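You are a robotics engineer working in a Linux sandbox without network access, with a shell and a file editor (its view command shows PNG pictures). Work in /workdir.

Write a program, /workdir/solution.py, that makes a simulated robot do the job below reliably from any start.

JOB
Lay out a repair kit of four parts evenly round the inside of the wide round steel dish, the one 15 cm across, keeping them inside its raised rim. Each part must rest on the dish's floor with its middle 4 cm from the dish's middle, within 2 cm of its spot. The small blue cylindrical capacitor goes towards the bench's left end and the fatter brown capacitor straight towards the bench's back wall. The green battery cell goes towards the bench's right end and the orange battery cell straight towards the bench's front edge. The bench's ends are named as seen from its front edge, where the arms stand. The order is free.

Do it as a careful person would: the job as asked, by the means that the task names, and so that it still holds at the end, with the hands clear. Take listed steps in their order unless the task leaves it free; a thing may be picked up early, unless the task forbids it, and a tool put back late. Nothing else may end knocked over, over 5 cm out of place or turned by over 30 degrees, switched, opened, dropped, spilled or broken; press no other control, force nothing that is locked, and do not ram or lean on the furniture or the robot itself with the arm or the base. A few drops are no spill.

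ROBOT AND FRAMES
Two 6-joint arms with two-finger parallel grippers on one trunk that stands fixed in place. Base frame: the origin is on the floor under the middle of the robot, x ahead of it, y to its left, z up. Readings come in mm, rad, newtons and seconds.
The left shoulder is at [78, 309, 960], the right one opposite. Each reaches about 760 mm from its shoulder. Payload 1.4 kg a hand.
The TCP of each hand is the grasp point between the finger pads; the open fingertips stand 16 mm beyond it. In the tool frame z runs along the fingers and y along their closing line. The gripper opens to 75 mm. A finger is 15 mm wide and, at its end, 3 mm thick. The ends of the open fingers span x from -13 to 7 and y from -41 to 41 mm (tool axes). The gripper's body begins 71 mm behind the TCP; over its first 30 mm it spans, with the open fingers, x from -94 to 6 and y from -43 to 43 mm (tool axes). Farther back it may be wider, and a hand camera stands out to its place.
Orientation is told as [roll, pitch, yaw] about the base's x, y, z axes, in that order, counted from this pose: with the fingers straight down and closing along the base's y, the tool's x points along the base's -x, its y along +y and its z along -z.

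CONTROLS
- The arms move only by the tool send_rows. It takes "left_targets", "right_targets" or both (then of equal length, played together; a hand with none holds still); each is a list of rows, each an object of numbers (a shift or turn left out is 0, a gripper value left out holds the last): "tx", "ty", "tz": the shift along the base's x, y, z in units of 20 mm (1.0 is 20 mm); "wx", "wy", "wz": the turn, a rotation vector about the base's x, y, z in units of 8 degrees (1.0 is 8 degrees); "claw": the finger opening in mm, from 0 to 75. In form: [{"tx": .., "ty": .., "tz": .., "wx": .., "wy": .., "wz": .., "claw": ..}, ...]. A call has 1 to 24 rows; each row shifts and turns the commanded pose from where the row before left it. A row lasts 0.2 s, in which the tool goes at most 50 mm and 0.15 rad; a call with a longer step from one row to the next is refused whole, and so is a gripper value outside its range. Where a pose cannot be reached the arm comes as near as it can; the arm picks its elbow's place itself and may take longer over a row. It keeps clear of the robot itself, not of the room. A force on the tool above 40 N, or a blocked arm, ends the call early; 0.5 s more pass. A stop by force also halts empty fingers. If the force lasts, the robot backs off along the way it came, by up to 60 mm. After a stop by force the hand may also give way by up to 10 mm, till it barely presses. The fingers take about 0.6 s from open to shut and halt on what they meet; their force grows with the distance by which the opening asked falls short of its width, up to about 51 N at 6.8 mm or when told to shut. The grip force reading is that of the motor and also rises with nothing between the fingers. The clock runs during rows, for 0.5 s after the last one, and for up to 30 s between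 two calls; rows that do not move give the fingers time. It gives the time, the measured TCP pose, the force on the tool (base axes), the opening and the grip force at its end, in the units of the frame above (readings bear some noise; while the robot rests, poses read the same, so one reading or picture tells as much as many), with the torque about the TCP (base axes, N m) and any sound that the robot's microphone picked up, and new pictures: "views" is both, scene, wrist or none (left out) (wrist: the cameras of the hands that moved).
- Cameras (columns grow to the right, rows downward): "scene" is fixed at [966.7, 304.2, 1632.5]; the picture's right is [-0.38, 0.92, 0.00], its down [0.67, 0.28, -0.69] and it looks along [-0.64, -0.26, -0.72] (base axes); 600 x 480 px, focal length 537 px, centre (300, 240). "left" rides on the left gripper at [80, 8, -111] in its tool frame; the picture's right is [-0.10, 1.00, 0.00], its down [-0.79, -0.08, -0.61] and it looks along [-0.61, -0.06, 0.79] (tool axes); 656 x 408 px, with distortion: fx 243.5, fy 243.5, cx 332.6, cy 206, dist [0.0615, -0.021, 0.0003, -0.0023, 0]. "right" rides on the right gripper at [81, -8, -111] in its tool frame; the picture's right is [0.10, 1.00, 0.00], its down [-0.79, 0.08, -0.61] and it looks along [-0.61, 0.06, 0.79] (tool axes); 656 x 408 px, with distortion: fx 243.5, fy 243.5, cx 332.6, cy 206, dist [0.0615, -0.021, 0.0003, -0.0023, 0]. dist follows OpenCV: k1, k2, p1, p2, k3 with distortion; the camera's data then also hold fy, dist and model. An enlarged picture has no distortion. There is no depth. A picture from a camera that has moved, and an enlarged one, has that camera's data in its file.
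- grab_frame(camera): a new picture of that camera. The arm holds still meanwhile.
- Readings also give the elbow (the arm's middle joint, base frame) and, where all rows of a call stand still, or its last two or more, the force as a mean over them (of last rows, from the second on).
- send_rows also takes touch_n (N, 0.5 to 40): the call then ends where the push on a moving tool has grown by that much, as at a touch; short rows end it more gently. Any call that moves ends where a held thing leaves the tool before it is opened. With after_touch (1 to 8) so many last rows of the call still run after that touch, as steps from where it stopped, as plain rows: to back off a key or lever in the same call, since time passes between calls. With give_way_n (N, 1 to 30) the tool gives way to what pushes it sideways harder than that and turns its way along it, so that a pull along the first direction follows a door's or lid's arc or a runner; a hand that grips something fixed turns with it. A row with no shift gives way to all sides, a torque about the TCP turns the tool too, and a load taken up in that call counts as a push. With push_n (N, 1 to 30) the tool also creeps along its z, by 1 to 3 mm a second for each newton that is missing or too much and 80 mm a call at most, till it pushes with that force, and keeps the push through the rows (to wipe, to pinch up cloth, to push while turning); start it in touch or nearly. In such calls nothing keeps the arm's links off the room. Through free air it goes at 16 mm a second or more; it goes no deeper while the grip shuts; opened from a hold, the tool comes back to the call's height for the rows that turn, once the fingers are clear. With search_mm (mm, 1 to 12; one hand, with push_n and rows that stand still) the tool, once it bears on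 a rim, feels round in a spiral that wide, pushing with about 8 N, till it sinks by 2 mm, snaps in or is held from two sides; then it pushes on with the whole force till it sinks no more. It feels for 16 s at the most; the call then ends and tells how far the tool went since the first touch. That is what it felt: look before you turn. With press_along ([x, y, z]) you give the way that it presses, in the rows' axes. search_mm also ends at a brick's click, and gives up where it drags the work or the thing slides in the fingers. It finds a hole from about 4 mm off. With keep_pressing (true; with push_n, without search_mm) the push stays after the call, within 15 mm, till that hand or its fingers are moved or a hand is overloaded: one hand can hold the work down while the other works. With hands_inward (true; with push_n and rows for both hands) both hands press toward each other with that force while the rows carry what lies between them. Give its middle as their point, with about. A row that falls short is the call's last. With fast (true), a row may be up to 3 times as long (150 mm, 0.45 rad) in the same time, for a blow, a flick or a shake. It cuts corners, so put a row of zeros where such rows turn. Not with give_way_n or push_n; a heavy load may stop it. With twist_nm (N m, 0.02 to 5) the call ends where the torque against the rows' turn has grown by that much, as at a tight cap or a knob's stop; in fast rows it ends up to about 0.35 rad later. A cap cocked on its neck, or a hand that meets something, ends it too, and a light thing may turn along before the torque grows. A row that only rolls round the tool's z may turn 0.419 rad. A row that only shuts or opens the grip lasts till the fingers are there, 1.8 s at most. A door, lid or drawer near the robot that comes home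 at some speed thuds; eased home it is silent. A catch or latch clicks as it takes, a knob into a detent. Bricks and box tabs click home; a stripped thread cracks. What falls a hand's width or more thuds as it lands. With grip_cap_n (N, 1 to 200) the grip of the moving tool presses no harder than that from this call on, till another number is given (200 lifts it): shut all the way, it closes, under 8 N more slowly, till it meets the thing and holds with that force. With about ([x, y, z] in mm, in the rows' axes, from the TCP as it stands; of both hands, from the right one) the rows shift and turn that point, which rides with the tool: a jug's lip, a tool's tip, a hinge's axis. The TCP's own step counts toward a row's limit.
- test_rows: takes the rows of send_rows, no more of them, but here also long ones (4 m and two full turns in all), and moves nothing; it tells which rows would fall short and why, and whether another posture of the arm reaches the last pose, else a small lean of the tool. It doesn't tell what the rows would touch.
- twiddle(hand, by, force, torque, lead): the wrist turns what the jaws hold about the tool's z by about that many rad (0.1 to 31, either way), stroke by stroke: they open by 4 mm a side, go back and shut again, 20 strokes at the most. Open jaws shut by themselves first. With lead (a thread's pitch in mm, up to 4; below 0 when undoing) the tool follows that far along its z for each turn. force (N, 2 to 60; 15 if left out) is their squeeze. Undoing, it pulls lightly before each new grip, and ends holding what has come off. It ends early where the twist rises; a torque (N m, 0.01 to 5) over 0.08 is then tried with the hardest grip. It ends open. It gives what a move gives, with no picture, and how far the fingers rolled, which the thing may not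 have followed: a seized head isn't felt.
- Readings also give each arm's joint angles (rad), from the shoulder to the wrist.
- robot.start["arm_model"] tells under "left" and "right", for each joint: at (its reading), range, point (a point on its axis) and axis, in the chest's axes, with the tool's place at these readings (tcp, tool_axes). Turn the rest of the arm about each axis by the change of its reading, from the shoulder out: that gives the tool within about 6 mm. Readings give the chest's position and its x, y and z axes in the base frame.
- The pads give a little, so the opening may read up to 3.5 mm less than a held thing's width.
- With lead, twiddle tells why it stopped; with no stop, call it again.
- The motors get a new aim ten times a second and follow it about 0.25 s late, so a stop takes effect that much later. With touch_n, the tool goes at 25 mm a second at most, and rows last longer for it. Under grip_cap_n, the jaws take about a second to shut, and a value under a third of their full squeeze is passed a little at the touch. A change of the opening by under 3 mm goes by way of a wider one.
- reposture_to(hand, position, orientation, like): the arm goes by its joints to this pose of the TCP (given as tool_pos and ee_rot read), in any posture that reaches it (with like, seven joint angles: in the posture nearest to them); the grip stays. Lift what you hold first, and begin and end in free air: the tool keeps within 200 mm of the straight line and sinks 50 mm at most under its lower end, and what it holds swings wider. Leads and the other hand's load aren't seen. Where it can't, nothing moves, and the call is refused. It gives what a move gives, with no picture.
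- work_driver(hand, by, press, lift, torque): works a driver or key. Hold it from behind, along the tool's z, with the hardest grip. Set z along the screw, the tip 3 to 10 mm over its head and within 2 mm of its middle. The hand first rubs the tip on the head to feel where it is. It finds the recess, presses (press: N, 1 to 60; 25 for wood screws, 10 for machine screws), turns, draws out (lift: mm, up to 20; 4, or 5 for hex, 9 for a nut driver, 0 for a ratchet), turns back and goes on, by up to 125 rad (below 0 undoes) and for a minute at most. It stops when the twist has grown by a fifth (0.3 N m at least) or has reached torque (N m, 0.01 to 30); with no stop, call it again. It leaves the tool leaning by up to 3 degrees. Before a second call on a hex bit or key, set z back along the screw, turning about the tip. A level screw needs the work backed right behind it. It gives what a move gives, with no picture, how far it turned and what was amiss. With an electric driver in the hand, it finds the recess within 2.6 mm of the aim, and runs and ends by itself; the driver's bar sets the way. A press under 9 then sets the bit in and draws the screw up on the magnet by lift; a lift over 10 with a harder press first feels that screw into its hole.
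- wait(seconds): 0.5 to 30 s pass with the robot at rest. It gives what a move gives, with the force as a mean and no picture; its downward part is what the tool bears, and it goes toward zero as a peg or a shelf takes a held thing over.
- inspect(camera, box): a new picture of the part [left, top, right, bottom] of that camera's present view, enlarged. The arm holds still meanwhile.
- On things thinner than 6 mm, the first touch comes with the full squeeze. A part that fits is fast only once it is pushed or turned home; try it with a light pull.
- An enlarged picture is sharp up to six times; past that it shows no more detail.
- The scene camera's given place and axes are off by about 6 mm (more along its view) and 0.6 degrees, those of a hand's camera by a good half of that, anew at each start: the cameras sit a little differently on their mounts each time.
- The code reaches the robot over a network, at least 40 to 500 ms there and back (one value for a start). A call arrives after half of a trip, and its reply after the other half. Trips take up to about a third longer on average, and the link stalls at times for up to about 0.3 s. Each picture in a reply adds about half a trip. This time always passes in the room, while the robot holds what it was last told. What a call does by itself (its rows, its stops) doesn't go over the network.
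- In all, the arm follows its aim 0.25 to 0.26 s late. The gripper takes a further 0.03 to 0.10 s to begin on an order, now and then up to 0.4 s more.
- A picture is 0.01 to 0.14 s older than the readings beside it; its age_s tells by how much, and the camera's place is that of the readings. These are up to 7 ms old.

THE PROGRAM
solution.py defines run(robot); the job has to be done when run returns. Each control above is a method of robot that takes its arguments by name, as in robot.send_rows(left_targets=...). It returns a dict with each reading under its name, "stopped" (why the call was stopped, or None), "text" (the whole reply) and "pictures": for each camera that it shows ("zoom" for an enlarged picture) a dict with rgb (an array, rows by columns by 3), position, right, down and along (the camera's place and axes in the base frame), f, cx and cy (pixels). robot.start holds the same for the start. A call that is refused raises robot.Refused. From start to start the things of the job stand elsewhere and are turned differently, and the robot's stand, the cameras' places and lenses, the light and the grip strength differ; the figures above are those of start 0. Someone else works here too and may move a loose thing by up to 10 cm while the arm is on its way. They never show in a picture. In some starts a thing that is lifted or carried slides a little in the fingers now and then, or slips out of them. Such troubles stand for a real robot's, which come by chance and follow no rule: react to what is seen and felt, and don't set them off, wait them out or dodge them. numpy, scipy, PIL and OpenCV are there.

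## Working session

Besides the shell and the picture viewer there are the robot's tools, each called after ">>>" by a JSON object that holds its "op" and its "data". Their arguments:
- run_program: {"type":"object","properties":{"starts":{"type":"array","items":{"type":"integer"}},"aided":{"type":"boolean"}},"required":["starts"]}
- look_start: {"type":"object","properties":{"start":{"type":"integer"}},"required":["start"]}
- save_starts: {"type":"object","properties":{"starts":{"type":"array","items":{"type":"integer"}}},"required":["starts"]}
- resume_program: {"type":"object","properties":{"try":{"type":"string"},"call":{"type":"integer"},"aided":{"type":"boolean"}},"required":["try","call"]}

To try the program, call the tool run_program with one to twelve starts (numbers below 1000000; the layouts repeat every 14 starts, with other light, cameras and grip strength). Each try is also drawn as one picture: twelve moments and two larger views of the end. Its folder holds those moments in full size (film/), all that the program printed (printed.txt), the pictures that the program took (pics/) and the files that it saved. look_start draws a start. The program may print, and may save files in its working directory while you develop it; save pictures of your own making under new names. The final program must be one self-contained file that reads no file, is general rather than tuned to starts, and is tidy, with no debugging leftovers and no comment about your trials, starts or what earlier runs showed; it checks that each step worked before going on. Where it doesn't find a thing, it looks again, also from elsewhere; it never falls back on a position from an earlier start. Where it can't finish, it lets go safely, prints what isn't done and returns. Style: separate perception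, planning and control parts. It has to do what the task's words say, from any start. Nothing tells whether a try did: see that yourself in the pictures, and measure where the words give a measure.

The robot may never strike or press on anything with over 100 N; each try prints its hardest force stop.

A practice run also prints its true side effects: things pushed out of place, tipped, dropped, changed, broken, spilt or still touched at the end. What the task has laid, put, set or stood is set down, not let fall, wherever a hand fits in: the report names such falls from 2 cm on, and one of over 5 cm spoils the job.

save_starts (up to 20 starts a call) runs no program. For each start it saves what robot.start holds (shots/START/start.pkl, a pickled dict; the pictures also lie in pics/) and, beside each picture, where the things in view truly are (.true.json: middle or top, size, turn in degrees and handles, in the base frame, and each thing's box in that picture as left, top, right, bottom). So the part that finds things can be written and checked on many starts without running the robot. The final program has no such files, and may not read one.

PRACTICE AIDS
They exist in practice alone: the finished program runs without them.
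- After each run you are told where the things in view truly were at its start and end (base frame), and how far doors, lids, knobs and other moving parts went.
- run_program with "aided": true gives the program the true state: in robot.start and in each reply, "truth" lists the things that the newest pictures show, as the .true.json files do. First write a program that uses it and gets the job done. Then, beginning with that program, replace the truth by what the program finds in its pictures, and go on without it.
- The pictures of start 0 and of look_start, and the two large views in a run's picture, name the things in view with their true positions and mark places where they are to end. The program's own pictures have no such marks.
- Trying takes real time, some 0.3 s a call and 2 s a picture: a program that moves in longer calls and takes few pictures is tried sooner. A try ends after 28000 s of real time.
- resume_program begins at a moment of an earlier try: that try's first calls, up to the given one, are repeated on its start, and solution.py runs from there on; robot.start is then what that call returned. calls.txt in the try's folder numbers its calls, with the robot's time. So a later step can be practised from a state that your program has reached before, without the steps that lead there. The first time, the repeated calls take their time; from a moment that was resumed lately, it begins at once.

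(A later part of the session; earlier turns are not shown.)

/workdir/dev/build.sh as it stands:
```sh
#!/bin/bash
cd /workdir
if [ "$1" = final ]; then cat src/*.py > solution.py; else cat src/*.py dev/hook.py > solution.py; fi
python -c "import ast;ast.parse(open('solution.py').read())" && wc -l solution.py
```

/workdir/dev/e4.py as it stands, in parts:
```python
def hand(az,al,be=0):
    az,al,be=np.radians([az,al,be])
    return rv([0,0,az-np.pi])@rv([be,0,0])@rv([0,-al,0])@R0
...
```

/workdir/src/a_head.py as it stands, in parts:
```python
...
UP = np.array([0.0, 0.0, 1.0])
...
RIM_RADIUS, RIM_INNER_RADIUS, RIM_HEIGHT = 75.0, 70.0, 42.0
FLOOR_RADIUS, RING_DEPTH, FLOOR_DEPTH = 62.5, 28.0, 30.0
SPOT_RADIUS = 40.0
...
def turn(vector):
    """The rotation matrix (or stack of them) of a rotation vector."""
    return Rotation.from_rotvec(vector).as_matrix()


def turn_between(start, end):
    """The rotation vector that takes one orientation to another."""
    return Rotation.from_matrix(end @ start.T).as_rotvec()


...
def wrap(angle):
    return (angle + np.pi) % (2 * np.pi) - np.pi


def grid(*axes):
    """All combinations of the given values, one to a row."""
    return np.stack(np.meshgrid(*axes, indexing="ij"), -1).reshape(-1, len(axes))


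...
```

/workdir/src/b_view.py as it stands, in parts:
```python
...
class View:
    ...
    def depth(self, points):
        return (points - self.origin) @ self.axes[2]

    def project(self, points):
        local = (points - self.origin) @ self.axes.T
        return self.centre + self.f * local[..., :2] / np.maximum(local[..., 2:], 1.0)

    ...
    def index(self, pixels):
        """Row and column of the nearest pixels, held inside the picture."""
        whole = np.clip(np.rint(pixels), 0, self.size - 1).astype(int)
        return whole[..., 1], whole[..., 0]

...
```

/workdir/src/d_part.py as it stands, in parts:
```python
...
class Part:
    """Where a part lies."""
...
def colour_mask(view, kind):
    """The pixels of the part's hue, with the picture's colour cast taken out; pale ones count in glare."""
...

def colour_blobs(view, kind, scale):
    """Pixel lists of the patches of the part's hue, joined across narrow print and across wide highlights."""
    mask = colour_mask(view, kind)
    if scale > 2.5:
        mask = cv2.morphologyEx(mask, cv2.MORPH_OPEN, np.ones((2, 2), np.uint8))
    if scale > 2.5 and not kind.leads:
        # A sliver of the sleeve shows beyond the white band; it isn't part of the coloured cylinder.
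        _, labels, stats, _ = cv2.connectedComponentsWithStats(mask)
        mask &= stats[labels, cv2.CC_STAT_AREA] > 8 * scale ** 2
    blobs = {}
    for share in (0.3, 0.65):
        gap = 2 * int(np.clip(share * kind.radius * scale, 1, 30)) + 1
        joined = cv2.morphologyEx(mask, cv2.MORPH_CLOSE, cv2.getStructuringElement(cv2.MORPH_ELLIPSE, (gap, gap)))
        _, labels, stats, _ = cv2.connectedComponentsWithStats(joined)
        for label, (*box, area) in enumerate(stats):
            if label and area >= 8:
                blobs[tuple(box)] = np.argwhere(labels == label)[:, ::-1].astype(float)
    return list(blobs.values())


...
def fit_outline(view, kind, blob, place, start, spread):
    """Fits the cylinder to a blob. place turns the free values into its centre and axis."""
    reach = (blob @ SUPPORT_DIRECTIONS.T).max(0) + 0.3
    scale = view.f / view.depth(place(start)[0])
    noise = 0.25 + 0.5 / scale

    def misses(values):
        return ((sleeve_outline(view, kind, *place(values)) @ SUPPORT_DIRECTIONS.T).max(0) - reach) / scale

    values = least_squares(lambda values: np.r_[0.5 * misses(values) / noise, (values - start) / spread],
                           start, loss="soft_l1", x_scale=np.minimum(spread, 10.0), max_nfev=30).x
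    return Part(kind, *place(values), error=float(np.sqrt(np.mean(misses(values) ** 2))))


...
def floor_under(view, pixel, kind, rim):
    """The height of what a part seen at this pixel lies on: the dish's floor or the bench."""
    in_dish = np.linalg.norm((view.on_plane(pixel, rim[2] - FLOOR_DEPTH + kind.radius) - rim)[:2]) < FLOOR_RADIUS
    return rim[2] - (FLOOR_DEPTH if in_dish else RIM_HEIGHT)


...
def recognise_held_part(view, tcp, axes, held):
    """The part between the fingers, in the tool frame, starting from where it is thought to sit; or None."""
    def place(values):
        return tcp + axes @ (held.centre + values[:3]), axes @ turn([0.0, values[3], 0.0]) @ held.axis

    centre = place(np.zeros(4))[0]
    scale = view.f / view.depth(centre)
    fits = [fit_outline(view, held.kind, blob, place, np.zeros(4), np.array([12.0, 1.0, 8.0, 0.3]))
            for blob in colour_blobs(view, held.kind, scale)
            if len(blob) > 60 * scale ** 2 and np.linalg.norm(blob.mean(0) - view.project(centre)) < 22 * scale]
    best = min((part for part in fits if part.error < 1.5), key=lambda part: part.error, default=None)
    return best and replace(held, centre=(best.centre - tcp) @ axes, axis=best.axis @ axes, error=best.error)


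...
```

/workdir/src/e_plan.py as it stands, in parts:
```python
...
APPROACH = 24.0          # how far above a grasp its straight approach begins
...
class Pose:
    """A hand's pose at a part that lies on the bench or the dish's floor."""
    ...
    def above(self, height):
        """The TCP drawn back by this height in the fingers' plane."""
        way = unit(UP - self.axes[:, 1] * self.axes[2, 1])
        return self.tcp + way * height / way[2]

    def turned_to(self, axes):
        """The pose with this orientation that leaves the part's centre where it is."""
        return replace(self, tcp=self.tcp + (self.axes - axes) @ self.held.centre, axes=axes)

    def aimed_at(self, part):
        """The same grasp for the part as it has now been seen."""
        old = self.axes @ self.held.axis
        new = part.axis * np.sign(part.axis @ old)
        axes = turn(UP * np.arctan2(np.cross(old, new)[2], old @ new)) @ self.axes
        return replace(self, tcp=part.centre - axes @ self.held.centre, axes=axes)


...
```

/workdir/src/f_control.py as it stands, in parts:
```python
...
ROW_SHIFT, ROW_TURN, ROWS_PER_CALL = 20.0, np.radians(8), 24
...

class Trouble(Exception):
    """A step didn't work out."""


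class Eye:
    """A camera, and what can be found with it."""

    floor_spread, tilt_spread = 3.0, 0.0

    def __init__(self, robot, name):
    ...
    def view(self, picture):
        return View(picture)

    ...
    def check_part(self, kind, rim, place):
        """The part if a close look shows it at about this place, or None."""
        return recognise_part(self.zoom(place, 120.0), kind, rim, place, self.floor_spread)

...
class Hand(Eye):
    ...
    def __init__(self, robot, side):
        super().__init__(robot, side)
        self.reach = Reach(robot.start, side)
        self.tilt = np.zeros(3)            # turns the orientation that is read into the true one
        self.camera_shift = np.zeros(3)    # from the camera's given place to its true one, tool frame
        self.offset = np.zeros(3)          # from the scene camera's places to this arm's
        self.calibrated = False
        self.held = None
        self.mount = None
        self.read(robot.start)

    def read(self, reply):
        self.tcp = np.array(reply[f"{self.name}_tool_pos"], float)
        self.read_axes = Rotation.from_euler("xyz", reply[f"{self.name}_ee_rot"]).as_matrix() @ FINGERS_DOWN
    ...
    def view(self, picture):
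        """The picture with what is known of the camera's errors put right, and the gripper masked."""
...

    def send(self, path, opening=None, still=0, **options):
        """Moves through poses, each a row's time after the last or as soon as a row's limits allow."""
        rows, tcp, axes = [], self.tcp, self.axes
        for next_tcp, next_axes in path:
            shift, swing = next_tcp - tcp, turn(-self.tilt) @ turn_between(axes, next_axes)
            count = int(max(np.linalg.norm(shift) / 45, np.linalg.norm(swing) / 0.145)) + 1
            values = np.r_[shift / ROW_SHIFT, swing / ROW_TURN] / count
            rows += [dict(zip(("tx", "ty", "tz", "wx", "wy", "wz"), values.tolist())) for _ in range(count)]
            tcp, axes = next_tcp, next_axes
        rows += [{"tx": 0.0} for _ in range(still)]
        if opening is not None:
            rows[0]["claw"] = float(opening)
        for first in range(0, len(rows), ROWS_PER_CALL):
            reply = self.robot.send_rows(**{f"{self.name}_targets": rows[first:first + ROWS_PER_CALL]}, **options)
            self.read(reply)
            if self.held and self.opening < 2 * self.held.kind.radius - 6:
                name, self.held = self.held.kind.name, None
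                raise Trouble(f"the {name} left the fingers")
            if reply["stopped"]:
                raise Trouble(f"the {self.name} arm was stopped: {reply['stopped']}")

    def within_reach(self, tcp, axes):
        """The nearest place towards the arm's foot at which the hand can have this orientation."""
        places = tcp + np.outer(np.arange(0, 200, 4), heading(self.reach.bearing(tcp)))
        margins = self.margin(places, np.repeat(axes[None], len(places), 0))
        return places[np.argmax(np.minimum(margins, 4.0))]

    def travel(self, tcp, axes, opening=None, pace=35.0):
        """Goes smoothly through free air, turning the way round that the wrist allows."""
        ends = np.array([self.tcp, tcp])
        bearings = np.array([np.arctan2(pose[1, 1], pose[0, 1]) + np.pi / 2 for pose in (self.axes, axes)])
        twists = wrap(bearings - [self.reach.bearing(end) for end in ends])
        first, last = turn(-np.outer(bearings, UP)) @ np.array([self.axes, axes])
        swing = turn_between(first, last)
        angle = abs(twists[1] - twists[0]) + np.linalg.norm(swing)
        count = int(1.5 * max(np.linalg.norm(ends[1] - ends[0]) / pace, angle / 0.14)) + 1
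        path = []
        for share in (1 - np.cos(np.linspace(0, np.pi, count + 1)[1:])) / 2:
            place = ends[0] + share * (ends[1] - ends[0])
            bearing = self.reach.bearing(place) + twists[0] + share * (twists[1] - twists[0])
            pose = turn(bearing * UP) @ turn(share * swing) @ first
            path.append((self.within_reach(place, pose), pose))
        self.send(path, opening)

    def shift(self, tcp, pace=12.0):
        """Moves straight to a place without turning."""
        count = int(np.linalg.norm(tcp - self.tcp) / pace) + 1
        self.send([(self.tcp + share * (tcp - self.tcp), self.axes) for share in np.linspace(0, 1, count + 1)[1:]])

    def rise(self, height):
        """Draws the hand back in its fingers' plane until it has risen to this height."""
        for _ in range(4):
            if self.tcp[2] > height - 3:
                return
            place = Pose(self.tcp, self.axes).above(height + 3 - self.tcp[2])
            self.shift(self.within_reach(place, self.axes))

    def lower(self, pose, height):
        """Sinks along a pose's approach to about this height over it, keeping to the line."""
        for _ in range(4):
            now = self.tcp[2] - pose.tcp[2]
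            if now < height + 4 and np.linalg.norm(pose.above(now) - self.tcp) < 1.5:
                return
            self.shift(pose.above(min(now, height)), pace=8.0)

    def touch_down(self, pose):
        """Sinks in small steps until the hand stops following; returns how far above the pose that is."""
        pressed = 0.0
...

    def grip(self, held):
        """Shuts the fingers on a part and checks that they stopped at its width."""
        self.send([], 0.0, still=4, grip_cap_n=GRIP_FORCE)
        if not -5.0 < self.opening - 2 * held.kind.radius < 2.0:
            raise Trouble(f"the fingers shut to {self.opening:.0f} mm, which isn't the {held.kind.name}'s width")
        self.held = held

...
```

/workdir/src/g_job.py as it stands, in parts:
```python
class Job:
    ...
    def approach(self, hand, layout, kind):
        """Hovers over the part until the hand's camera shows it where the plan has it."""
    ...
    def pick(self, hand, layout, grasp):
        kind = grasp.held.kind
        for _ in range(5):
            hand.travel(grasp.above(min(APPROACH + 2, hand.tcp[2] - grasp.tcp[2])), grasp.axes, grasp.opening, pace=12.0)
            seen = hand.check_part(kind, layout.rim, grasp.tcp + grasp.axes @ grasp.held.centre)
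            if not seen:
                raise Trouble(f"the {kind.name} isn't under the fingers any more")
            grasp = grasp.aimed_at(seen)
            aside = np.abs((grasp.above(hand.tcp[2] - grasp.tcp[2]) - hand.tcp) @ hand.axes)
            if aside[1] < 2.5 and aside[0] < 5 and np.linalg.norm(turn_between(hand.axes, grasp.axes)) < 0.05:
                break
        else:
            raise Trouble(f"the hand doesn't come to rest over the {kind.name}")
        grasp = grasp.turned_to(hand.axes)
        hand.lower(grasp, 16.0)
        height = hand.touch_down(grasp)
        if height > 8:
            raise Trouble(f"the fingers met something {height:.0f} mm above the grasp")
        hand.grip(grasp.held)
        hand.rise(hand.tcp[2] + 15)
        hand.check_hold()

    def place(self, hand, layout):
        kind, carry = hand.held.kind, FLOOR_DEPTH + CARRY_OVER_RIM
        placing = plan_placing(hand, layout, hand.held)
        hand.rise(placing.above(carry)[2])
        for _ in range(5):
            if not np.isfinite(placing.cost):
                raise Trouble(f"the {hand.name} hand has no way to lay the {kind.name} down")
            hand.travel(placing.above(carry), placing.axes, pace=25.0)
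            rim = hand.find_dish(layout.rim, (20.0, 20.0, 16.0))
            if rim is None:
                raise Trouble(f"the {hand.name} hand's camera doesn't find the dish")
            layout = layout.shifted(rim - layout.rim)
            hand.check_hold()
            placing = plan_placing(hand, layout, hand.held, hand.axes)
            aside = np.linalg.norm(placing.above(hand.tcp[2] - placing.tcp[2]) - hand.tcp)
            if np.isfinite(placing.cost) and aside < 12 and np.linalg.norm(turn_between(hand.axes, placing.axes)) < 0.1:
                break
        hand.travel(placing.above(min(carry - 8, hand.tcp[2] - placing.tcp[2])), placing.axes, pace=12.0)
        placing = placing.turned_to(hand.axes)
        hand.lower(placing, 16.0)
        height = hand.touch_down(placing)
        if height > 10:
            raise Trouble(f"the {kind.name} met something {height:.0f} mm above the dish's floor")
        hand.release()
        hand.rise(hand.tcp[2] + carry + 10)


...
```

```bash
cd /workdir; python - <<'E'
s=open('src/a_head.py').read()
s=s.replace("FLOOR_RADIUS, RING_DEPTH, FLOOR_DEPTH = 62.5, 28.0, 30.0","FLOOR_RADIUS, FLOOR_DEPTH = 62.5, 28.0")
open('src/a_head.py','w').write(s)
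for f in('c_dish','e_plan'):
    s=open(f'src/{f}.py').read().replace('RING_DEPTH','FLOOR_DEPTH'); open(f'src/{f}.py','w').write(s)

s=open('src/d_part.py').read()
s=s.replace('''def colour_blobs(view, kind, scale):
    """Pixel lists of the patches of the part's hue, joined across narrow print and across wide highlights."""
    mask = colour_mask(view, kind)
''','''def colour_blobs(view, kind, scale, allowed=True):
    """Pixel lists of the patches of the part's hue, joined across narrow print and across wide highlights."""
    mask = colour_mask(view, kind) & allowed
''')
old=s[s.index("    values = least_squares(lambda values: np.r_[0.5"):s.index("    return Part(kind, *place(values), error")]
s=s.replace(old,'''    def residuals(values):
        outline = 0.5 * misses(values) / noise
        return np.r_[outline / (1 + outline ** 2 / 4) ** 0.25, (values - start) / spread]

    values = least_squares(residuals, start, x_scale=np.minimum(spread, 10.0), max_nfev=30).x
''')
old=s[s.index("    centre = place(np.zeros(4))[0]"):s.index("    best = min((part for part in fits if part.error < 1.5), key=lambda part: part.error, default=None)\n    return best and")]
s=s.replace(old,'''    centre, axis = place(np.zeros(4))
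    scale = view.f / view.depth(centre)
    # The fingers' inner faces mirror the part, so only the strip between them counts.
    rays = view.rays(grid(np.arange(view.size[1]), np.arange(view.size[0]))[:, ::-1])
    normal, closing = np.cross(axis, axes[:, 1]), axes[:, 1]
    aside = (view.origin - tcp) @ closing + (rays @ closing) * ((centre - view.origin) @ normal) / (rays @ normal)
    between = (np.abs(aside - held.centre[1]) < held.kind.radius + 0.6).reshape(view.hidden.shape)
    fits = [fit_outline(view, held.kind, blob, place, np.zeros(4), np.array([8.0, 1.0, 5.0, 0.15]))
            for blob in colour_blobs(view, held.kind, scale, between)
            if len(blob) > 60 * scale ** 2 and np.linalg.norm(blob.mean(0) - view.project(centre)) < 22 * scale]
''')
s=s.replace("return best and replace(held, centre=(best.centre - tcp) @ axes, axis=best.axis @ axes, error=best.error)",
 "return best and replace(held, centre=(best.centre - tcp) @ axes * [1, 0, 1], axis=best.axis @ axes,\n                            error=best.error)")
s=s.replace("np.abs(aside - held.centre[1])","np.abs(aside)")
open('src/d_part.py','w').write(s)

s=open('src/f_control.py').read()
s=s.replace('''        self.read(robot.start)

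''','''        self.read(robot.start)
        self.aim, self.aim_axes = self.tcp, self.read_axes    # the commanded pose, which the soft joints trail

''')
old=s[s.index("    def send(self"):s.index("    def within_reach")]
s=s.replace(old,'''    def send(self, path, opening=None, still=0, **options):
        """Leads the aim through poses, each a row's time after the last or as soon as a row's limits allow."""
        rows = []
        for aim, axes in path:
            shift, swing = aim - self.aim, turn_between(self.aim_axes, axes)
            count = int(max(np.linalg.norm(shift) / 45, np.linalg.norm(swing) / 0.145)) + 1
            values = np.r_[shift / ROW_SHIFT, swing / ROW_TURN] / count
            rows += [dict(zip(("tx", "ty", "tz", "wx", "wy", "wz"), values.tolist())) for _ in range(count)]
            self.aim, self.aim_axes = aim, axes
        rows += [{"tx": 0.0} for _ in range(still)]
        if opening is not None:
            rows[0]["claw"] = float(opening)
        for first in range(0, len(rows), ROWS_PER_CALL):
            reply = self.robot.send_rows(**{f"{self.name}_targets": rows[first:first + ROWS_PER_CALL]}, **options)
            self.read(reply)
            lost = self.held and self.opening < 2 * self.held.kind.radius - 6
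            if reply["stopped"] or lost and first + ROWS_PER_CALL < len(rows):
                self.aim, self.aim_axes = self.tcp, self.read_axes
            if lost:
                name, self.held = self.held.kind.name, None
                raise Trouble(f"the {name} left the fingers")
            if reply["stopped"]:
                raise Trouble(f"the {self.name} arm was stopped: {reply['stopped']}")

''')
old=s[s.index("    def travel(self"):s.index("    def grip(self")]
s=s.replace(old,'''    def travel(self, tcp, axes, opening=None, pace=35.0):
        """Goes smoothly through free air, turning the way round that the wrist allows."""
        sag = np.clip(self.aim[2] - self.tcp[2], 0.0, 20.0)
        ends, poses = np.array([self.aim, tcp + UP * sag]), np.array([turn(self.tilt) @ self.aim_axes, axes])
        bearings = np.arctan2(poses[:, 1, 1], poses[:, 0, 1]) + np.pi / 2
        twists = wrap(bearings - [self.reach.bearing(end) for end in ends])
        first, last = turn(-np.outer(bearings, UP)) @ poses
        swing = turn_between(first, last)
        angle = abs(twists[1] - twists[0]) + np.linalg.norm(swing)
        count = int(1.4 * max(np.linalg.norm(ends[1] - ends[0]) / pace, angle / 0.14)) + 2
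        path = []
        for share in eased(count):
            place = ends[0] + share * (ends[1] - ends[0])
            bearing = self.reach.bearing(place) + twists[0] + share * (twists[1] - twists[0])
            pose = turn(bearing * UP) @ turn(share * swing) @ first
            path.append((self.within_reach(place, pose), turn(-self.tilt) @ pose))
        self.send(path, opening)

    def nudge(self, shift, swing=np.zeros(3), pace=8.0):
        """Moves the aim a short way, slowly enough for the arm not to overshoot."""
        count = int(max(np.linalg.norm(shift) / pace, np.linalg.norm(swing) / 0.04)) + 2
        self.send([(self.aim + share * shift, turn(share * swing) @ self.aim_axes) for share in eased(count)])

    def rise(self, height):
        """Draws the hand back in its fingers' plane until it has risen to this height."""
        for _ in range(4):
            if self.tcp[2] > height - 3:
                return
            place = Pose(self.aim, self.axes).above(height + 6 - self.tcp[2])
            self.nudge(self.within_reach(place, self.axes) - self.aim, pace=12.0)

    def off_line(self, pose):
        """The hand's height over a pose, and the level way from it to the pose's approach."""
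        height = self.tcp[2] - pose.tcp[2]
        return height, pose.above(height) - self.tcp

    def lower(self, pose, height):
        """Turns to a pose and sinks along its approach to about this height over it."""
        now, aside = self.off_line(pose)
        self.nudge(aside + pose.above(min(height, now)) - pose.above(now), turn_between(self.axes, pose.axes))

    def touch_down(self, pose):
        """Sinks in small steps until the hand stops following; returns how far above the pose that is."""
        pressed = 0.0
        for _ in range(24):
            height, aside = self.off_line(pose)
            if pressed >= (5.0 if height < 7 else 14.0) or height < -14:
                break
            step = np.clip(height - 7, 3.0, 8.0)
            steer = 0.5 * aside if height > 8 and np.linalg.norm(aside) > 3 else 0.0
            self.nudge(pose.above(-step) - pose.tcp + steer)
            sunk = max(height - self.off_line(pose)[0], 0.0)
            pressed = pressed + step - sunk if sunk < 0.4 * step else 0.0
        self.nudge(pose.above(pressed) - pose.tcp)
        return self.off_line(pose)[0]

''')
s=s.replace('''class Trouble(Exception):
    """A step didn't work out."""

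''','''class Trouble(Exception):
    """A step didn't work out."""


def eased(count):
    """The shares of a way at the end of each of so many rows, with a gentle start and stop."""
    return (1 - np.cos(np.linspace(0, np.pi, count + 1)[1:])) / 2

''')
open('src/f_control.py','w').write(s)

s=open('src/g_job.py').read()
old=s[s.index("        for _ in range(5):\n            hand.travel(grasp.above(min"):s.index("        height = hand.touch_down(grasp)")]
s=s.replace(old,'''        for _ in range(5):
            hand.lower(grasp, APPROACH)
            seen = hand.check_part(kind, layout.rim, grasp.tcp + grasp.axes @ grasp.held.centre)
            if not seen:
                raise Trouble(f"the {kind.name} isn't under the fingers any more")
            grasp = grasp.aimed_at(seen)
            aside = hand.off_line(grasp.turned_to(hand.axes))[1]
            if (abs(aside @ hand.axes[:, 1]) < 0.22 * (grasp.opening - 2 * kind.radius) and np.linalg.norm(aside) < 5
                    and np.linalg.norm(turn_between(hand.axes, grasp.axes)) < 0.06):
                break
        else:
            raise Trouble(f"the hand doesn't come to rest over the {kind.name}")
        grasp = grasp.turned_to(hand.axes)
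''')
old=s[s.index("        hand.travel(placing.above(min(carry - 8"):s.index("        height = hand.touch_down(placing)")]
s=s.replace(old,'''        hand.lower(placing, APPROACH)
        placing = placing.turned_to(hand.axes)
''')
open('src/g_job.py','w').write(s)
E
dev/build.sh
```

```text
1140 solution.py
```

>>> {"op": "run_program", "data": {"starts": [0,1,2], "aided": true}}

```text
start 0: the program ran to its end; ended at 326 s after 217 calls; force stops 0; side effects: none; picture: runs/007_start0/film.png
truly, at the start (base frame, mm): capacitor middle [480.0, 373.0, 856.0], turned -90.0 degrees; steel parts dish middle [469.0, -108.0, 871.0], turned -90.0 degrees; capacitor middle [517.0, 297.0, 858.0], turned -90.0 degrees; battery cell middle [481.0, -326.0, 857.0], turned -90.0 degrees; battery cell middle [545.0, -325.0, 857.0], turned -90.0 degrees; windowed chip middle [653.0, 478.0, 859.0], turned -92.0 degrees; spare memory chip middle [652.0, 535.0, 858.0], turned -95.0 degrees; blue wiping cloth middle [474.0, 778.0, 851.0]; tester socket lever middle [685.0, 389.0, 901.0], turned to 0.0 degrees (shut 0.0, open 85.0); chip tray middle [672.0, 500.0, 854.0], turned -90.0 degrees; red test probe middle [634.0, -366.0, 856.0], turned -90.0 degrees; windowed chip middle [691.0, 478.0, 859.0], turned -87.0 degrees
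truly, at the end (base frame, mm): capacitor middle [464.0, -72.0, 870.0], turned 180.0 degrees; steel parts dish middle [469.0, -108.0, 871.0], turned -90.0 degrees; capacitor middle [512.0, -110.0, 872.0], turned -72.0 degrees; battery cell middle [467.0, -146.0, 871.0], turned -179.0 degrees; battery cell middle [432.0, -106.0, 871.0], turned 91.0 degrees; red test probe middle [634.0, -366.0, 856.0], turned -90.0 degrees
truly, parts that move: tester socket lever turns from 0 (shut) to 85 (open) degrees: 0 at the start, 0 to 0 on the way, 0 at the end; colour trimmer turns from 0 (shut) to 240 (open) degrees: 40 at the start, 40 to 40 on the way, 40 at the end; test key slides from 0 (shut) to 2 (open) mm: -0 at the start, -0 to -0 on the way, -0 at the end; eraser timer dial turns from 0 (shut) to 270 (open) degrees: 0 at the start, 0 to 0 on the way, 0 at the end
Trying again: the hand doesn't come to rest over the brown capacitor
All four parts lie on their spots.
calls 217 time 321.1 cpu 47

start 1: the program ran to its end; ended at 489 s after 318 calls; force stops 0; side effects: none; picture: runs/007_start1/film.png
truly, at the start (base frame, mm): capacitor middle [491.0, 282.0, 856.0], turned -90.0 degrees; steel parts dish middle [499.0, -81.0, 871.0], turned -90.0 degrees; capacitor middle [519.0, 393.0, 858.0], turned -90.0 degrees; battery cell middle [468.0, -274.0, 857.0], turned -90.0 degrees; battery cell middle [596.0, -253.0, 857.0], turned -90.0 degrees; windowed chip middle [653.0, 528.0, 859.0], turned -92.0 degrees; tester socket lever middle [685.0, 440.0, 901.0], turned to 0.0 degrees (shut 0.0, open 85.0); chip tray middle [672.0, 550.0, 854.0], turned -90.0 degrees
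truly, at the end (base frame, mm): capacitor middle [501.0, -44.0, 870.0], turned 163.0 degrees; steel parts dish middle [501.0, -81.0, 871.0], turned -92.0 degrees; capacitor middle [539.0, -57.0, 872.0], turned 122.0 degrees; battery cell middle [488.0, -128.0, 871.0], turned 171.0 degrees; battery cell middle [462.0, -81.0, 871.0], turned -109.0 degrees
truly, parts that move: tester socket lever turns from 0 (shut) to 85 (open) degrees: 0 at the start, 0 to 0 on the way, 0 at the end; colour trimmer turns from 0 (shut) to 240 (open) degrees: 40 at the start, 40 to 40 on the way, 40 at the end; test key slides from 0 (shut) to 2 (open) mm: -0 at the start, -0 to -0 on the way, -0 at the end
Trying again: the hand doesn't come to rest over the orange cell
Trying again: the hand doesn't come to rest over the brown capacitor
Trying again: the orange cell isn't under the fingers any more
^^^
  File "solution.py", line 1091, in run
    Job(robot).run()
    ~~~~~~~~~~~~~~^^
  File "solution.py", line 962, in run
    hand, part = self.choose(waiting)
                 ~~~~~~~~~~~^^^^^^^^^
  File "solution.py", line 996, in choose
    return min(options, key=lambda option: option[0])[1:]
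           ~~~^^^^^^^^^^^^^^^^^^^^^^^^^^^^^^^^^^^^^^^
ValueError: min() iterable argument is empty

calls 318 time 483.7 cpu 71

start 2: the program ran to its end; ended at 317 s after 227 calls; force stops 0; side effects: none; picture: runs/007_start2/film.png
truly, at the start (base frame, mm): capacitor middle [531.0, 266.0, 856.0], turned -90.0 degrees; steel parts dish middle [509.0, 93.0, 871.0], turned -90.0 degrees; capacitor middle [591.0, 318.0, 858.0], turned -90.0 degrees; battery cell middle [428.0, -263.0, 857.0], turned -90.0 degrees; battery cell middle [603.0, -262.0, 857.0], turned -90.0 degrees; blue wiping cloth middle [474.0, 828.0, 851.0]; windowed chip middle [653.0, 528.0, 859.0], turned -92.0 degrees
truly, at the end (base frame, mm): capacitor middle [512.0, 132.0, 870.0], turned 8.0 degrees; steel parts dish middle [509.0, 93.0, 871.0], turned -90.0 degrees; capacitor middle [551.0, 92.0, 872.0], turned 97.0 degrees; battery cell middle [500.0, 57.0, 871.0], turned 178.0 degrees; battery cell middle [467.0, 90.0, 871.0], turned -111.0 degrees
truly, parts that move: colour trimmer turns from 0 (shut) to 240 (open) degrees: 40 at the start, 40 to 40 on the way, 40 at the end; test key slides from 0 (shut) to 2 (open) mm: -0 at the start, -0 to -0 on the way, -0 at the end; tester socket lever turns from 0 (shut) to 85 (open) degrees: 0 at the start, 0 to 0 on the way, 0 at the end
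Trying again: the hand doesn't come to rest over the orange cell
All four parts lie on their spots.
calls 227 time 313.3 cpu 56
```

```bash
cd /workdir; grep -v -E "recognise_part <(blu|bro|gre|ora)[^|]*$^" runs/007_start1/notes.txt | cut -c1-150 | head -230 | awk '{ if ($3=="survey") s=0; print }' | grep -v "tilt\[ 0. -0. -0.\]" | head -200
```

```text
1 t3 travel  | left [ 225.8  438.9 1015.6] [-141.    0.   10.] o75.3
2 t6 travel  | right [ 222.1 -436.9 1015.1] [140.   0.  10.] o75.1
4 t6 find_dish <dish [496.8 -86.  879.3] tilt[-0. -0. -0.] s0.90> 
5 t6 recognise_part <blu [490.1 284.  841.3] ax[0.01, -1.0, -0.0] e0.23 1> 
6 t6 recognise_part <bro [518.8 395.  842.5] ax[0.0, -1.0, -0.0] e0.33 1> 
7 t6 recognise_part <gre [ 464.9 -273.6  844.1] ax[0.0, -1.0, 0.0] e0.11 1> 
8 t6 recognise_part <ora [ 592.8 -250.8  845.3] ax[-0.0, -1.0, 0.0] e0.15 1> 
8 t6 survey  blu 324 bro 475 gre 155 ora 217
9 t22 travel  | right [495.3 -86.9 967.5] [-154.   -0.   22.] o59.8
10 t22 find_camera_shift [-0.4 -3.   2. ] 1.00 
11 t22 find_dish <dish [506.  -79.8 890.5] tilt[ 1.8 -2.5 -0. ] s0.76> 
12 t30 travel  | right [ 475.4 -272.9  932.8] [-90.   1.  20.] o28.8
14 t30 recognise_part <gre [ 477.6 -259.7  852.1] ax[0.11, -0.99, 0.0] e0.13 1> 
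14 t30 approach <pose [ 478.3 -266.6  862.4] [-84.   0.  20.] o29 c0.0> 
15 t33 lower  | right [ 478.2 -270.7  888.8] [-84.   0.  20.] o28.8
16 t33 recognise_part <gre [ 474.3 -259.1  852.2] ax[0.12, -0.99, 0.0] e0.09 1> 
17 t35 lower  | right [ 474.2 -265.2  883.4] [-83.  -0.  20.] o28.8
18 t35 recognise_part <gre [ 473.9 -259.   852.8] ax[0.12, -0.99, 0.0] e0.10 1> 
24 t43 touch_down 4.40 | right [ 475.5 -264.7  867.5] [-83.  -0.  20.] o28.9
25 t46 grip  | right [ 475.9 -264.6  867.4] [-83.  -0.  20.] o13.6
27 t48 rise  | right [ 471.6 -264.6  886.8] [-82.  -2.  20.] o13.6
28 t48 recognise_held_part <gre [-0.6  0.  14.8] ax[0.94, -0.0, -0.35] e0.19 1> 
29 t51 rise  | right [ 475.4 -264.4  933.1] [-83.  -1.  20.] o13.6
30 t56 travel  | right [ 504.  -120.2  933.2] [-180.   -0.   20.] o13.6
31 t56 find_dish <dish [495.4 -82.5 889.4] tilt[-0.4  0.2 -0. ] s0.91> 
32 t56 recognise_held_part <gre [-1.  0. 17.] ax[0.94, -0.0, -0.35] e0.25 1> 
33 t60 lower  | right [ 491.9 -122.   899.7] [180.   1.  19.] o13.6
41 t70 touch_down -1.49 | right [ 492.4 -122.4  882.8] [180.   0.  20.] o13.6
43 t73 release  | right [ 492.  -122.3  883.1] [180.   0.  20.] o22.2
44 t75 rise  | right [ 491.7 -122.3  937.8] [180.   0.  20.] o22.2
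45 t79 travel  | right [ 223.4 -437.2 1018.3] [140.   0.  10.] o22.2
46 t79 find_dish <dish [496.5 -76.1 885. ] tilt[-0. -0. -0.] s0.93> 
47 t79 find_dish <dish [496.8 -85.9 879.4] tilt[-0. -0. -0.] s0.93> 
48 t79 recognise_part <blu [490.1 284.  841.3] ax[0.01, -1.0, -0.0] e0.23 1> 
49 t79 recognise_part <bro [518.7 395.1 842.6] ax[0.0, -1.0, -0.0] e0.38 1> 
50 t79 recognise_part <gre [ 491.4 -137.2  852.3] ax[-0.99, 0.12, 0.0] e0.39 1> 
51 t79 recognise_part <ora [ 592.8 -250.8  845.4] ax[-0.0, -1.0, 0.0] e0.15 1> 
51 t79 survey  blu 324 bro 475 gre 14 ora 217
53 t92 travel  | left [449.6 -42.7 967.6] [139.   0.  22.] o59.9
54 t92 find_camera_shift [ 3.6 -4.6 -2.2] 1.00 
55 t92 find_dish <dish [500.1 -77.  893.3] tilt[ 1.6 -1.4 -0. ] s0.88> 
57 t102 travel  | left [491.7 283.4 934.2] [-90.   0.  32.] o28.3
59 t102 recognise_part <blu [496.6 300.6 853.8] ax[0.07, -1.0, -0.0] e0.10 1> 
59 t102 approach <pose [497.  294.1 864.8] [-86.   0.  32.] o28 c0.6> 
60 t106 lower  | left [499.4 294.5 890.4] [-86.   0.  32.] o28.3
61 t106 recognise_part <blu [494.9 297.9 853.8] ax[0.08, -1.0, -0.0] e0.09 1> 
62 t107 lower  | left [495.8 293.1 884.8] [-86.  -0.  32.] o28.3
63 t107 recognise_part <blu [494.3 296.  854.3] ax[0.07, -1.0, -0.0] e0.11 1> 
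70 t117 touch_down 2.70 | left [494.9 291.5 868. ] [-85.   0.  32.] o27.9
71 t119 grip  | left [495.7 291.  868. ] [-85.   0.  32.] o11.1
72 t121 rise  | left [492.7 291.1 881.5] [-85.  -1.  32.] o11.1
73 t121 recognise_held_part <blu [ 3.7  0.  12.2] ax[0.88, -0.0, -0.47] e0.84 1> 
74 t123 rise  | left [468.8 290.3 928.2] [-85.  -1.  32.] o11.1
75 t128 travel  | left [506.1 -27.2 938.6] [-180.   12.   28.] o11.1
76 t128 find_dish <dish [505.1 -83.7 889.7] tilt[ 2.3 -0.3 -0. ] s0.84> 
77 t128 recognise_held_part <blu [ 3.5 -0.  13.7] ax[0.83, -0.0, -0.56] e0.34 1> 
78 t132 travel  | left [507.1 -40.5 931. ] [-180.    5.   35.] o11.1
79 t132 find_dish <dish [504.4 -83.  890.7] tilt[-0.   0.3 -0. ] s0.85> 
80 t132 recognise_held_part <blu [ 4.4  0.  13.9] ax[0.81, -0.0, -0.59] e0.28 1> 
81 t136 travel  | left [506.9 -42.9 918.6] [171.  -0.  36.] o11.1
82 t136 find_dish <dish [502.8 -83.2 893.8] tilt[-0.6  0.5 -0. ] s0.87> 
83 t136 recognise_held_part <blu [ 4.3  0.  13.8] ax[0.74, -0.0, -0.68] e0.47 1> 
84 t140 travel  | left [502.8 -46.6 924.9] [170.  -4.  42.] o11.1
85 t140 find_dish <dish [502.8 -82.5 893.5] tilt[ 0.6  0.2 -0. ] s0.86> 
86 t140 recognise_held_part <blu [ 3.6  0.  14.5] ax[0.76, -0.0, -0.65] e0.53 1> 
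87 t144 lower  | left [502.3 -45.5 911.5] [170.  -4.  41.] o11.1
96 t155 touch_down 1.31 | left [503.6 -45.3 886.3] [170.  -4.  42.] o11.1
98 t158 release  | left [503.2 -45.8 886.1] [170.  -4.  42.] o20.3
100 t161 rise  | left [501.2 -46.5 944.9] [170.  -5.  41.] o20.3
101 t166 travel  | left [ 224.7  438.5 1022.7] [-140.   -0.   10.] o20.3
103 t166 find_dish <dish [496.8 -85.9 879.4] tilt[-0. -0. -0.] s0.92> 
104 t166 recognise_part  
105 t166 recognise_part <bro [518.8 394.8 842.3] ax[-0.0, -1.0, -0.0] e0.38 1> 
106 t166 recognise_part <gre [ 491.4 -137.   852.6] ax[-0.99, 0.13, 0.0] e0.37 1> 
107 t166 recognise_part <ora [ 592.8 -250.7  845.4] ax[-0.0, -1.0, 0.0] e0.16 1> 
107 t166 survey  blu inf bro 475 gre 14 ora 217
108 t178 travel  | left [522.8 394.4 933.9] [-90.   0.  36.] o30.0
110 t178 recognise_part <bro [525.3 408.  859.2] ax[0.06, -1.0, -0.0] e0.12 1> 
110 t178 approach <pose [525.2 400.  869.3] [-86.   3.  37.] o30 c0.0> 
111 t182 lower  | left [524.2 399.1 890.3] [-87.   2.  37.] o30.0
112 t182 recognise_part <bro [522.7 405.6 859.5] ax[0.07, -1.0, -0.0] e0.15 1> 
120 t192 touch_down -1.79 | left [525.6 398.4 867.8] [-87.   3.  37.] o30.0
121 t194 grip  | left [525.5 399.  867.7] [-87.   3.  37.] o14.6
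123 t197 rise  | left [520.2 398.5 888.2] [-87.   2.  37.] o14.6
124 t197 recognise_held_part <bro [ 1.9  0.  12.2] ax[0.76, -0.0, -0.65] e0.70 1> 
125 t200 rise  | left [520.6 398.4 936.6] [-87.   2.  37.] o14.6
127 t209 travel  | left [531.8 -75.9 936.2] [101. -12.  41.] o14.5
128 t209 find_dish <dish [497.4 -83.8 892.8] tilt[-1.4 -2.5 -0. ] s0.97> 
129 t209 recognise_held_part <bro [ 7.2  0.  12.8] ax[0.67, -0.0, -0.74] e1.45 1> 
130 t213 travel  | left [533.9 -86.8 932.2] [110.  -8.  48.] o14.5
131 t213 find_dish <dish [496.8 -84.5 893.4] tilt[ 0.2 -0.1 -0. ] s0.91> 
132 t213 recognise_held_part <bro [ 5.   0.  17.1] ax[0.64, -0.0, -0.77] e0.73 1> 
133 t217 lower  | left [529.8 -83.  905. ] [110.  -4.  49.] o14.5
142 t228 touch_down -0.79 | left [538.  -85.4 887.3] [110.  -5.  51.] o14.5
144 t231 release  | left [536.7 -84.4 883.1] [110.  -4.  51.] o23.6
146 t234 rise  | left [530.7 -84.  943.6] [110.  -3.  50.] o23.6
148 t241 travel  | left [ 225.3  434.8 1023.5] [-141.    0.   10.] o23.6
150 t241 find_dish <dish [496.8 -86.1 879.3] tilt[-0. -0. -0.] s0.94> 
151 t241 recognise_part  
152 t241 recognise_part  
153 t241 recognise_part  
154 t241 recognise_part <bro [ 538.6 -106.9  854.8] ax[-0.28, 0.96, 0.0] e0.37 1> 
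155 t241 recognise_part <gre [ 491.4 -137.4  852.4] ax[-0.99, 0.12, 0.0] e0.38 1> 
156 t241 recognise_part <ora [ 592.9 -250.9  845.3] ax[-0.0, -1.0, 0.0] e0.15 1> 
156 t241 survey  blu inf bro 15 gre 14 ora 217
158 t257 travel  | right [ 578.8 -256.9  939.5] [-91.  15.  26.] o25.4
160 t257 recognise_part <ora [ 608.1 -234.2  853.9] ax[0.11, -0.99, 0.0] e0.17 1> 
160 t257 approach <pose [ 604.8 -243.3  867.3] [-84.  18.  26.] o21 c6.9> 
161 t260 lower  | right [ 598.3 -242.6  895.1] [-83.  18.  26.] o25.4
162 t260 recognise_part <ora [ 605.5 -236.8  853.4] ax[0.11, -0.99, 0.0] e0.22 1> 
163 t262 lower  | right [ 592.5 -244.8  880.9] [-83.  17.  26.] o25.4
164 t262 recognise_part <ora [ 604.6 -237.6  854.5] ax[0.1, -0.99, 0.0] e0.25 1> 
165 t264 lower  | right [ 597.1 -246.5  885.4] [-84.  18.  26.] o25.4
166 t264 recognise_part <ora [ 604.8 -238.2  853.5] ax[0.11, -0.99, 0.0] e0.29 1> 
167 t266 lower  | right [ 597.3 -247.8  885.9] [-84.  18.  26.] o25.4
168 t266 recognise_part <ora [ 604.8 -238.1  853.6] ax[0.1, -0.99, 0.0] e0.21 1> 
169 t268 lower  | right [ 594.3 -247.8  879.4] [-84.  17.  26.] o25.4
170 t268 recognise_part <ora [ 604.1 -237.4  854.3] ax[0.1, -0.99, 0.0] e0.33 1> 
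171 t271 rise  | right [ 576.2 -249.5  933.2] [-84.  17.  26.] o25.4
173 t278 travel  | right [ 225.4 -438.2 1022.8] [141.   0.  10.] o25.4
175 t278 find_dish <dish [496.8 -86.1 879.3] tilt[-0. -0. -0.] s0.94> 
176 t278 recognise_part  
177 t278 recognise_part  
178 t278 recognise_part <bro [ 538.6 -107.   854.7] ax[-0.28, 0.96, 0.0] e0.38 1> 
179 t278 recognise_part <gre [ 491.4 -137.2  852.4] ax[-0.99, 0.12, 0.0] e0.37 1> 
180 t278 recognise_part <ora [ 592.9 -250.9  845.3] ax[-0.0, -1.0, 0.0] e0.15 1> 
180 t278 survey  blu inf bro 15 gre 14 ora 217
182 t293 travel  | right [ 579.2 -256.2  940.9] [-90.  15.  26.] o25.4
184 t293 recognise_part <ora [ 608.4 -233.9  853.3] ax[0.11, -0.99, 0.0] e0.22 1> 
184 t293 approach <pose [ 605.  -243.   866.7] [-84.  18.  26.] o21 c6.9> 
185 t297 lower  | right [ 596.9 -244.2  888.7] [-84.  18.  26.] o25.4
186 t297 recognise_part <ora [ 604.8 -235.2  853.4] ax[0.11, -0.99, 0.0] e0.24 1> 
187 t299 lower  | right [ 596.3 -244.4  882. ] [-84.  18.  26.] o25.4
188 t299 recognise_part <ora [ 604.4 -235.3  853.9] ax[0.11, -0.99, 0.0] e0.23 1> 
196 t310 touch_down 3.88 | right [ 602.1 -243.7  871.2] [-84.  19.  26.] o25.4
197 t312 grip  | right [ 602.2 -243.3  871.2] [-83.  19.  26.] o13.7
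199 t315 rise  | right [ 585.9 -244.1  888.6] [-83.  17.  26.] o13.7
200 t315 recognise_held_part <ora [ 2.4  0.  18.3] ax[0.89, 0.0, -0.46] e0.21 1> 
201 t317 rise  | right [ 573.5 -245.7  937.8] [-83.  17.  26.] o13.7
202 t321 travel  | right [468.3 -84.8 941.5] [-90.   0.  27.] o13.7
203 t321 find_dish <dish [502.6 -70.2 890.2] tilt[-2.   4.2 -0. ] s0.84> 
204 t321 recognise_held_part <ora [ 1.4 -0.  19.3] ax[0.89, 0.0, -0.46] e0.34 1> 
205 t324 travel  | right [464.2 -77.3 925.5] [-90.  -1.  27.] o13.7
206 t324 find_dish <dish [503.6 -69.5 890.9] tilt[-0.1  0.3 -0. ] s0.94> 
207 t324 recognise_held_part <ora [ 1.9  0.  19. ] ax[0.89, 0.0, -0.46] e0.25 1> 
208 t328 lower  | right [461.  -70.6 912.2] [-90.  -0.  28.] o13.7
220 t343 touch_down -2.40 | right [465.2 -69.9 885.3] [-90.   1.  29.] o13.7
222 t345 release  | right [464.  -70.3 882. ] [-90.   1.  28.] o22.5
224 t349 rise  | right [460.6 -72.  942. ] [-90.  -0.  28.] o22.5
226 t356 travel  | right [ 222.4 -435.9 1020.5] [141.  -0.  10.] o22.5
228 t356 find_dish <dish [496.9 -85.8 879.5] tilt[-0. -0. -0.] s0.91> 
229 t356 recognise_part  
230 t356 recognise_part <bro [ 538.6 -106.7  854.9] ax[-0.28, 0.96, 0.0] e0.38 1> 
231 t356 recognise_part <gre [ 491.5 -135.2  853. ] ax[-0.99, 0.13, 0.0] e0.34 1> 
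232 t356 recognise_part <ora [456.3 -91.1 851.5] ax[-0.14, -0.99, 0.0] e1.16 1> 
232 t356 survey  blu inf bro 15 gre 13 ora 9
233 t367 travel  | right [ 524.5 -102.7  947. ] [106. -15.  31.] o22.5
235 t367 recognise_part <bro [528.3 -98.  861.8] ax[-0.4, 0.91, 0.0] e0.17 1> 
235 t367 approach <pose [523.9 -92.8 873.9] [114.  -9.  32.] o30 c1.2> 
236 t370 lower  | right [522.9 -92.2 901.2] [114. -10.  33.] o22.5
237 t370 recognise_part <bro [536.3 -98.  861.8] ax[-0.41, 0.91, 0.0] e0.38 1> 
238 t372 lower  | right [525.8 -92.2 895.4] [115.  -9.  32.] o22.5
239 t372 recognise_part <bro [ 542.2 -105.1  858.1] ax[-0.45, 0.9, 0.0] e0.33 1> 
240 t374 lower  | right [ 535.5 -102.7  890.9] [116.  -8.  32.] o22.5
241 t374 recognise_part <bro [ 548.7 -113.9  850.7] ax[0.46, -0.89, -0.0] e0.64 0> 
242 t376 lower  | right [ 535.2 -104.4  886.3] [118.  -8.  31.] o22.3
243 t376 recognise_part <bro [ 550.  -110.8  852.7] ax[0.52, -0.86, -0.0] e0.45 0> 
244 t378 lower  | right [ 536.1 -106.4  885.7] [122.  -8.  31.] o22.2
245 t378 recognise_part <bro [ 548.7 -108.3  855.7] ax[-0.45, 0.89, 0.0] e0.57 1> 
247 t382 rise  | right [ 537.4 -117.2  935.8] [121.  -9.  31.] o22.7
248 t387 travel  | right [ 222.8 -437.8 1027.4] [140.   0.  10.] o22.7
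250 t387 find_dish <dish [498.5 -86.2 879.4] tilt[-0. -0. -0.] s0.94> 
251 t387 recognise_part  
252 t387 recognise_part <bro [ 540.8 -107.9  855.4] ax[-0.13, 0.99, 0.0] e0.32 1> 
253 t387 recognise_part <gre [ 491.8 -138.4  851.8] ax[-0.98, 0.18, 0.0] e0.44 1> 
254 t387 recognise_part <ora [523.2 -88.9 857.6] ax[-0.18, -0.98, 0.0] e0.11 1> 
254 t387 survey  blu inf bro 16 gre 16 ora 64
256 t400 travel  | right [505.8 -91.6 950. ] [-101.   18.   26.] o21.7
258 t400 recognise_part <ora [534.9 -65.8 858. ] ax[-0.04, -1.0, 0.0] e0.40 1> 
258 t400 approach <pose [533.9 -74.5 869.2] [-92.   3.  26.] o29 c15.7> 
259 t404 lower  | right [531.8 -70.1 895.6] [-92.   3.  27.] o21.7
260 t404 recognise_part <ora [533.  -69.1 864. ] ax[-0.06, -1.0, 0.0] e0.20 1> 
261 t406 lower  | right [531.6 -75.7 893. ] [-93.   3.  26.] o21.7
262 t406 recognise_part  
263 t408 rise  | right [527.7 -77.8 933.1] [-93.   2.  26.] o21.7
265 t416 travel  | right [ 223.5 -436.9 1016.1] [141.  -0.  10.] o21.7
267 t416 find_dish <dish [498.5 -86.2 879.5] tilt[-0. -0. -0.] s0.94> 
268 t416 recognise_part  
269 t416 recognise_part <bro [ 540.8 -108.   855.5] ax[-0.13, 0.99, 0.0] e0.32 1> 
270 t416 recognise_part  
271 t416 recognise_part <gre [ 491.8 -138.8  851.6] ax[-0.98, 0.18, 0.0] e0.46 1> 
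272 t416 recognise_part <ora [523.2 -89.  857.5] ax[-0.18, -0.98, 0.0] e0.11 1> 
272 t416 survey  blu inf bro 16 gre 16 ora 64
274 t430 travel  | right [505.4 -89.5 949.5] [-101.   18.   20.] o21.7
276 t430 recognise_part <ora [533.4 -68.5 858.3] ax[-0.04, -1.0, 0.0] e0.33 1> 
276 t430 approach <pose [533.1 -75.3 868.6] [-92.   0.  20.] o29 c26.2> 
277 t434 lower  | right [533.7 -69.6 894.7] [-92.   0.  20.] o21.7
278 t434 recognise_part <ora [531.4 -71.6 863.6] ax[-0.06, -1.0, 0.0] e0.13 1> 
279 t436 lower  | right [529.9 -77.  884.5] [-93.  -1.  20.] o21.7
280 t436 recognise_part <ora [528.1 -72.3 865.6] ax[-0.0, -1.0, 0.0] e0.88 1> 
```

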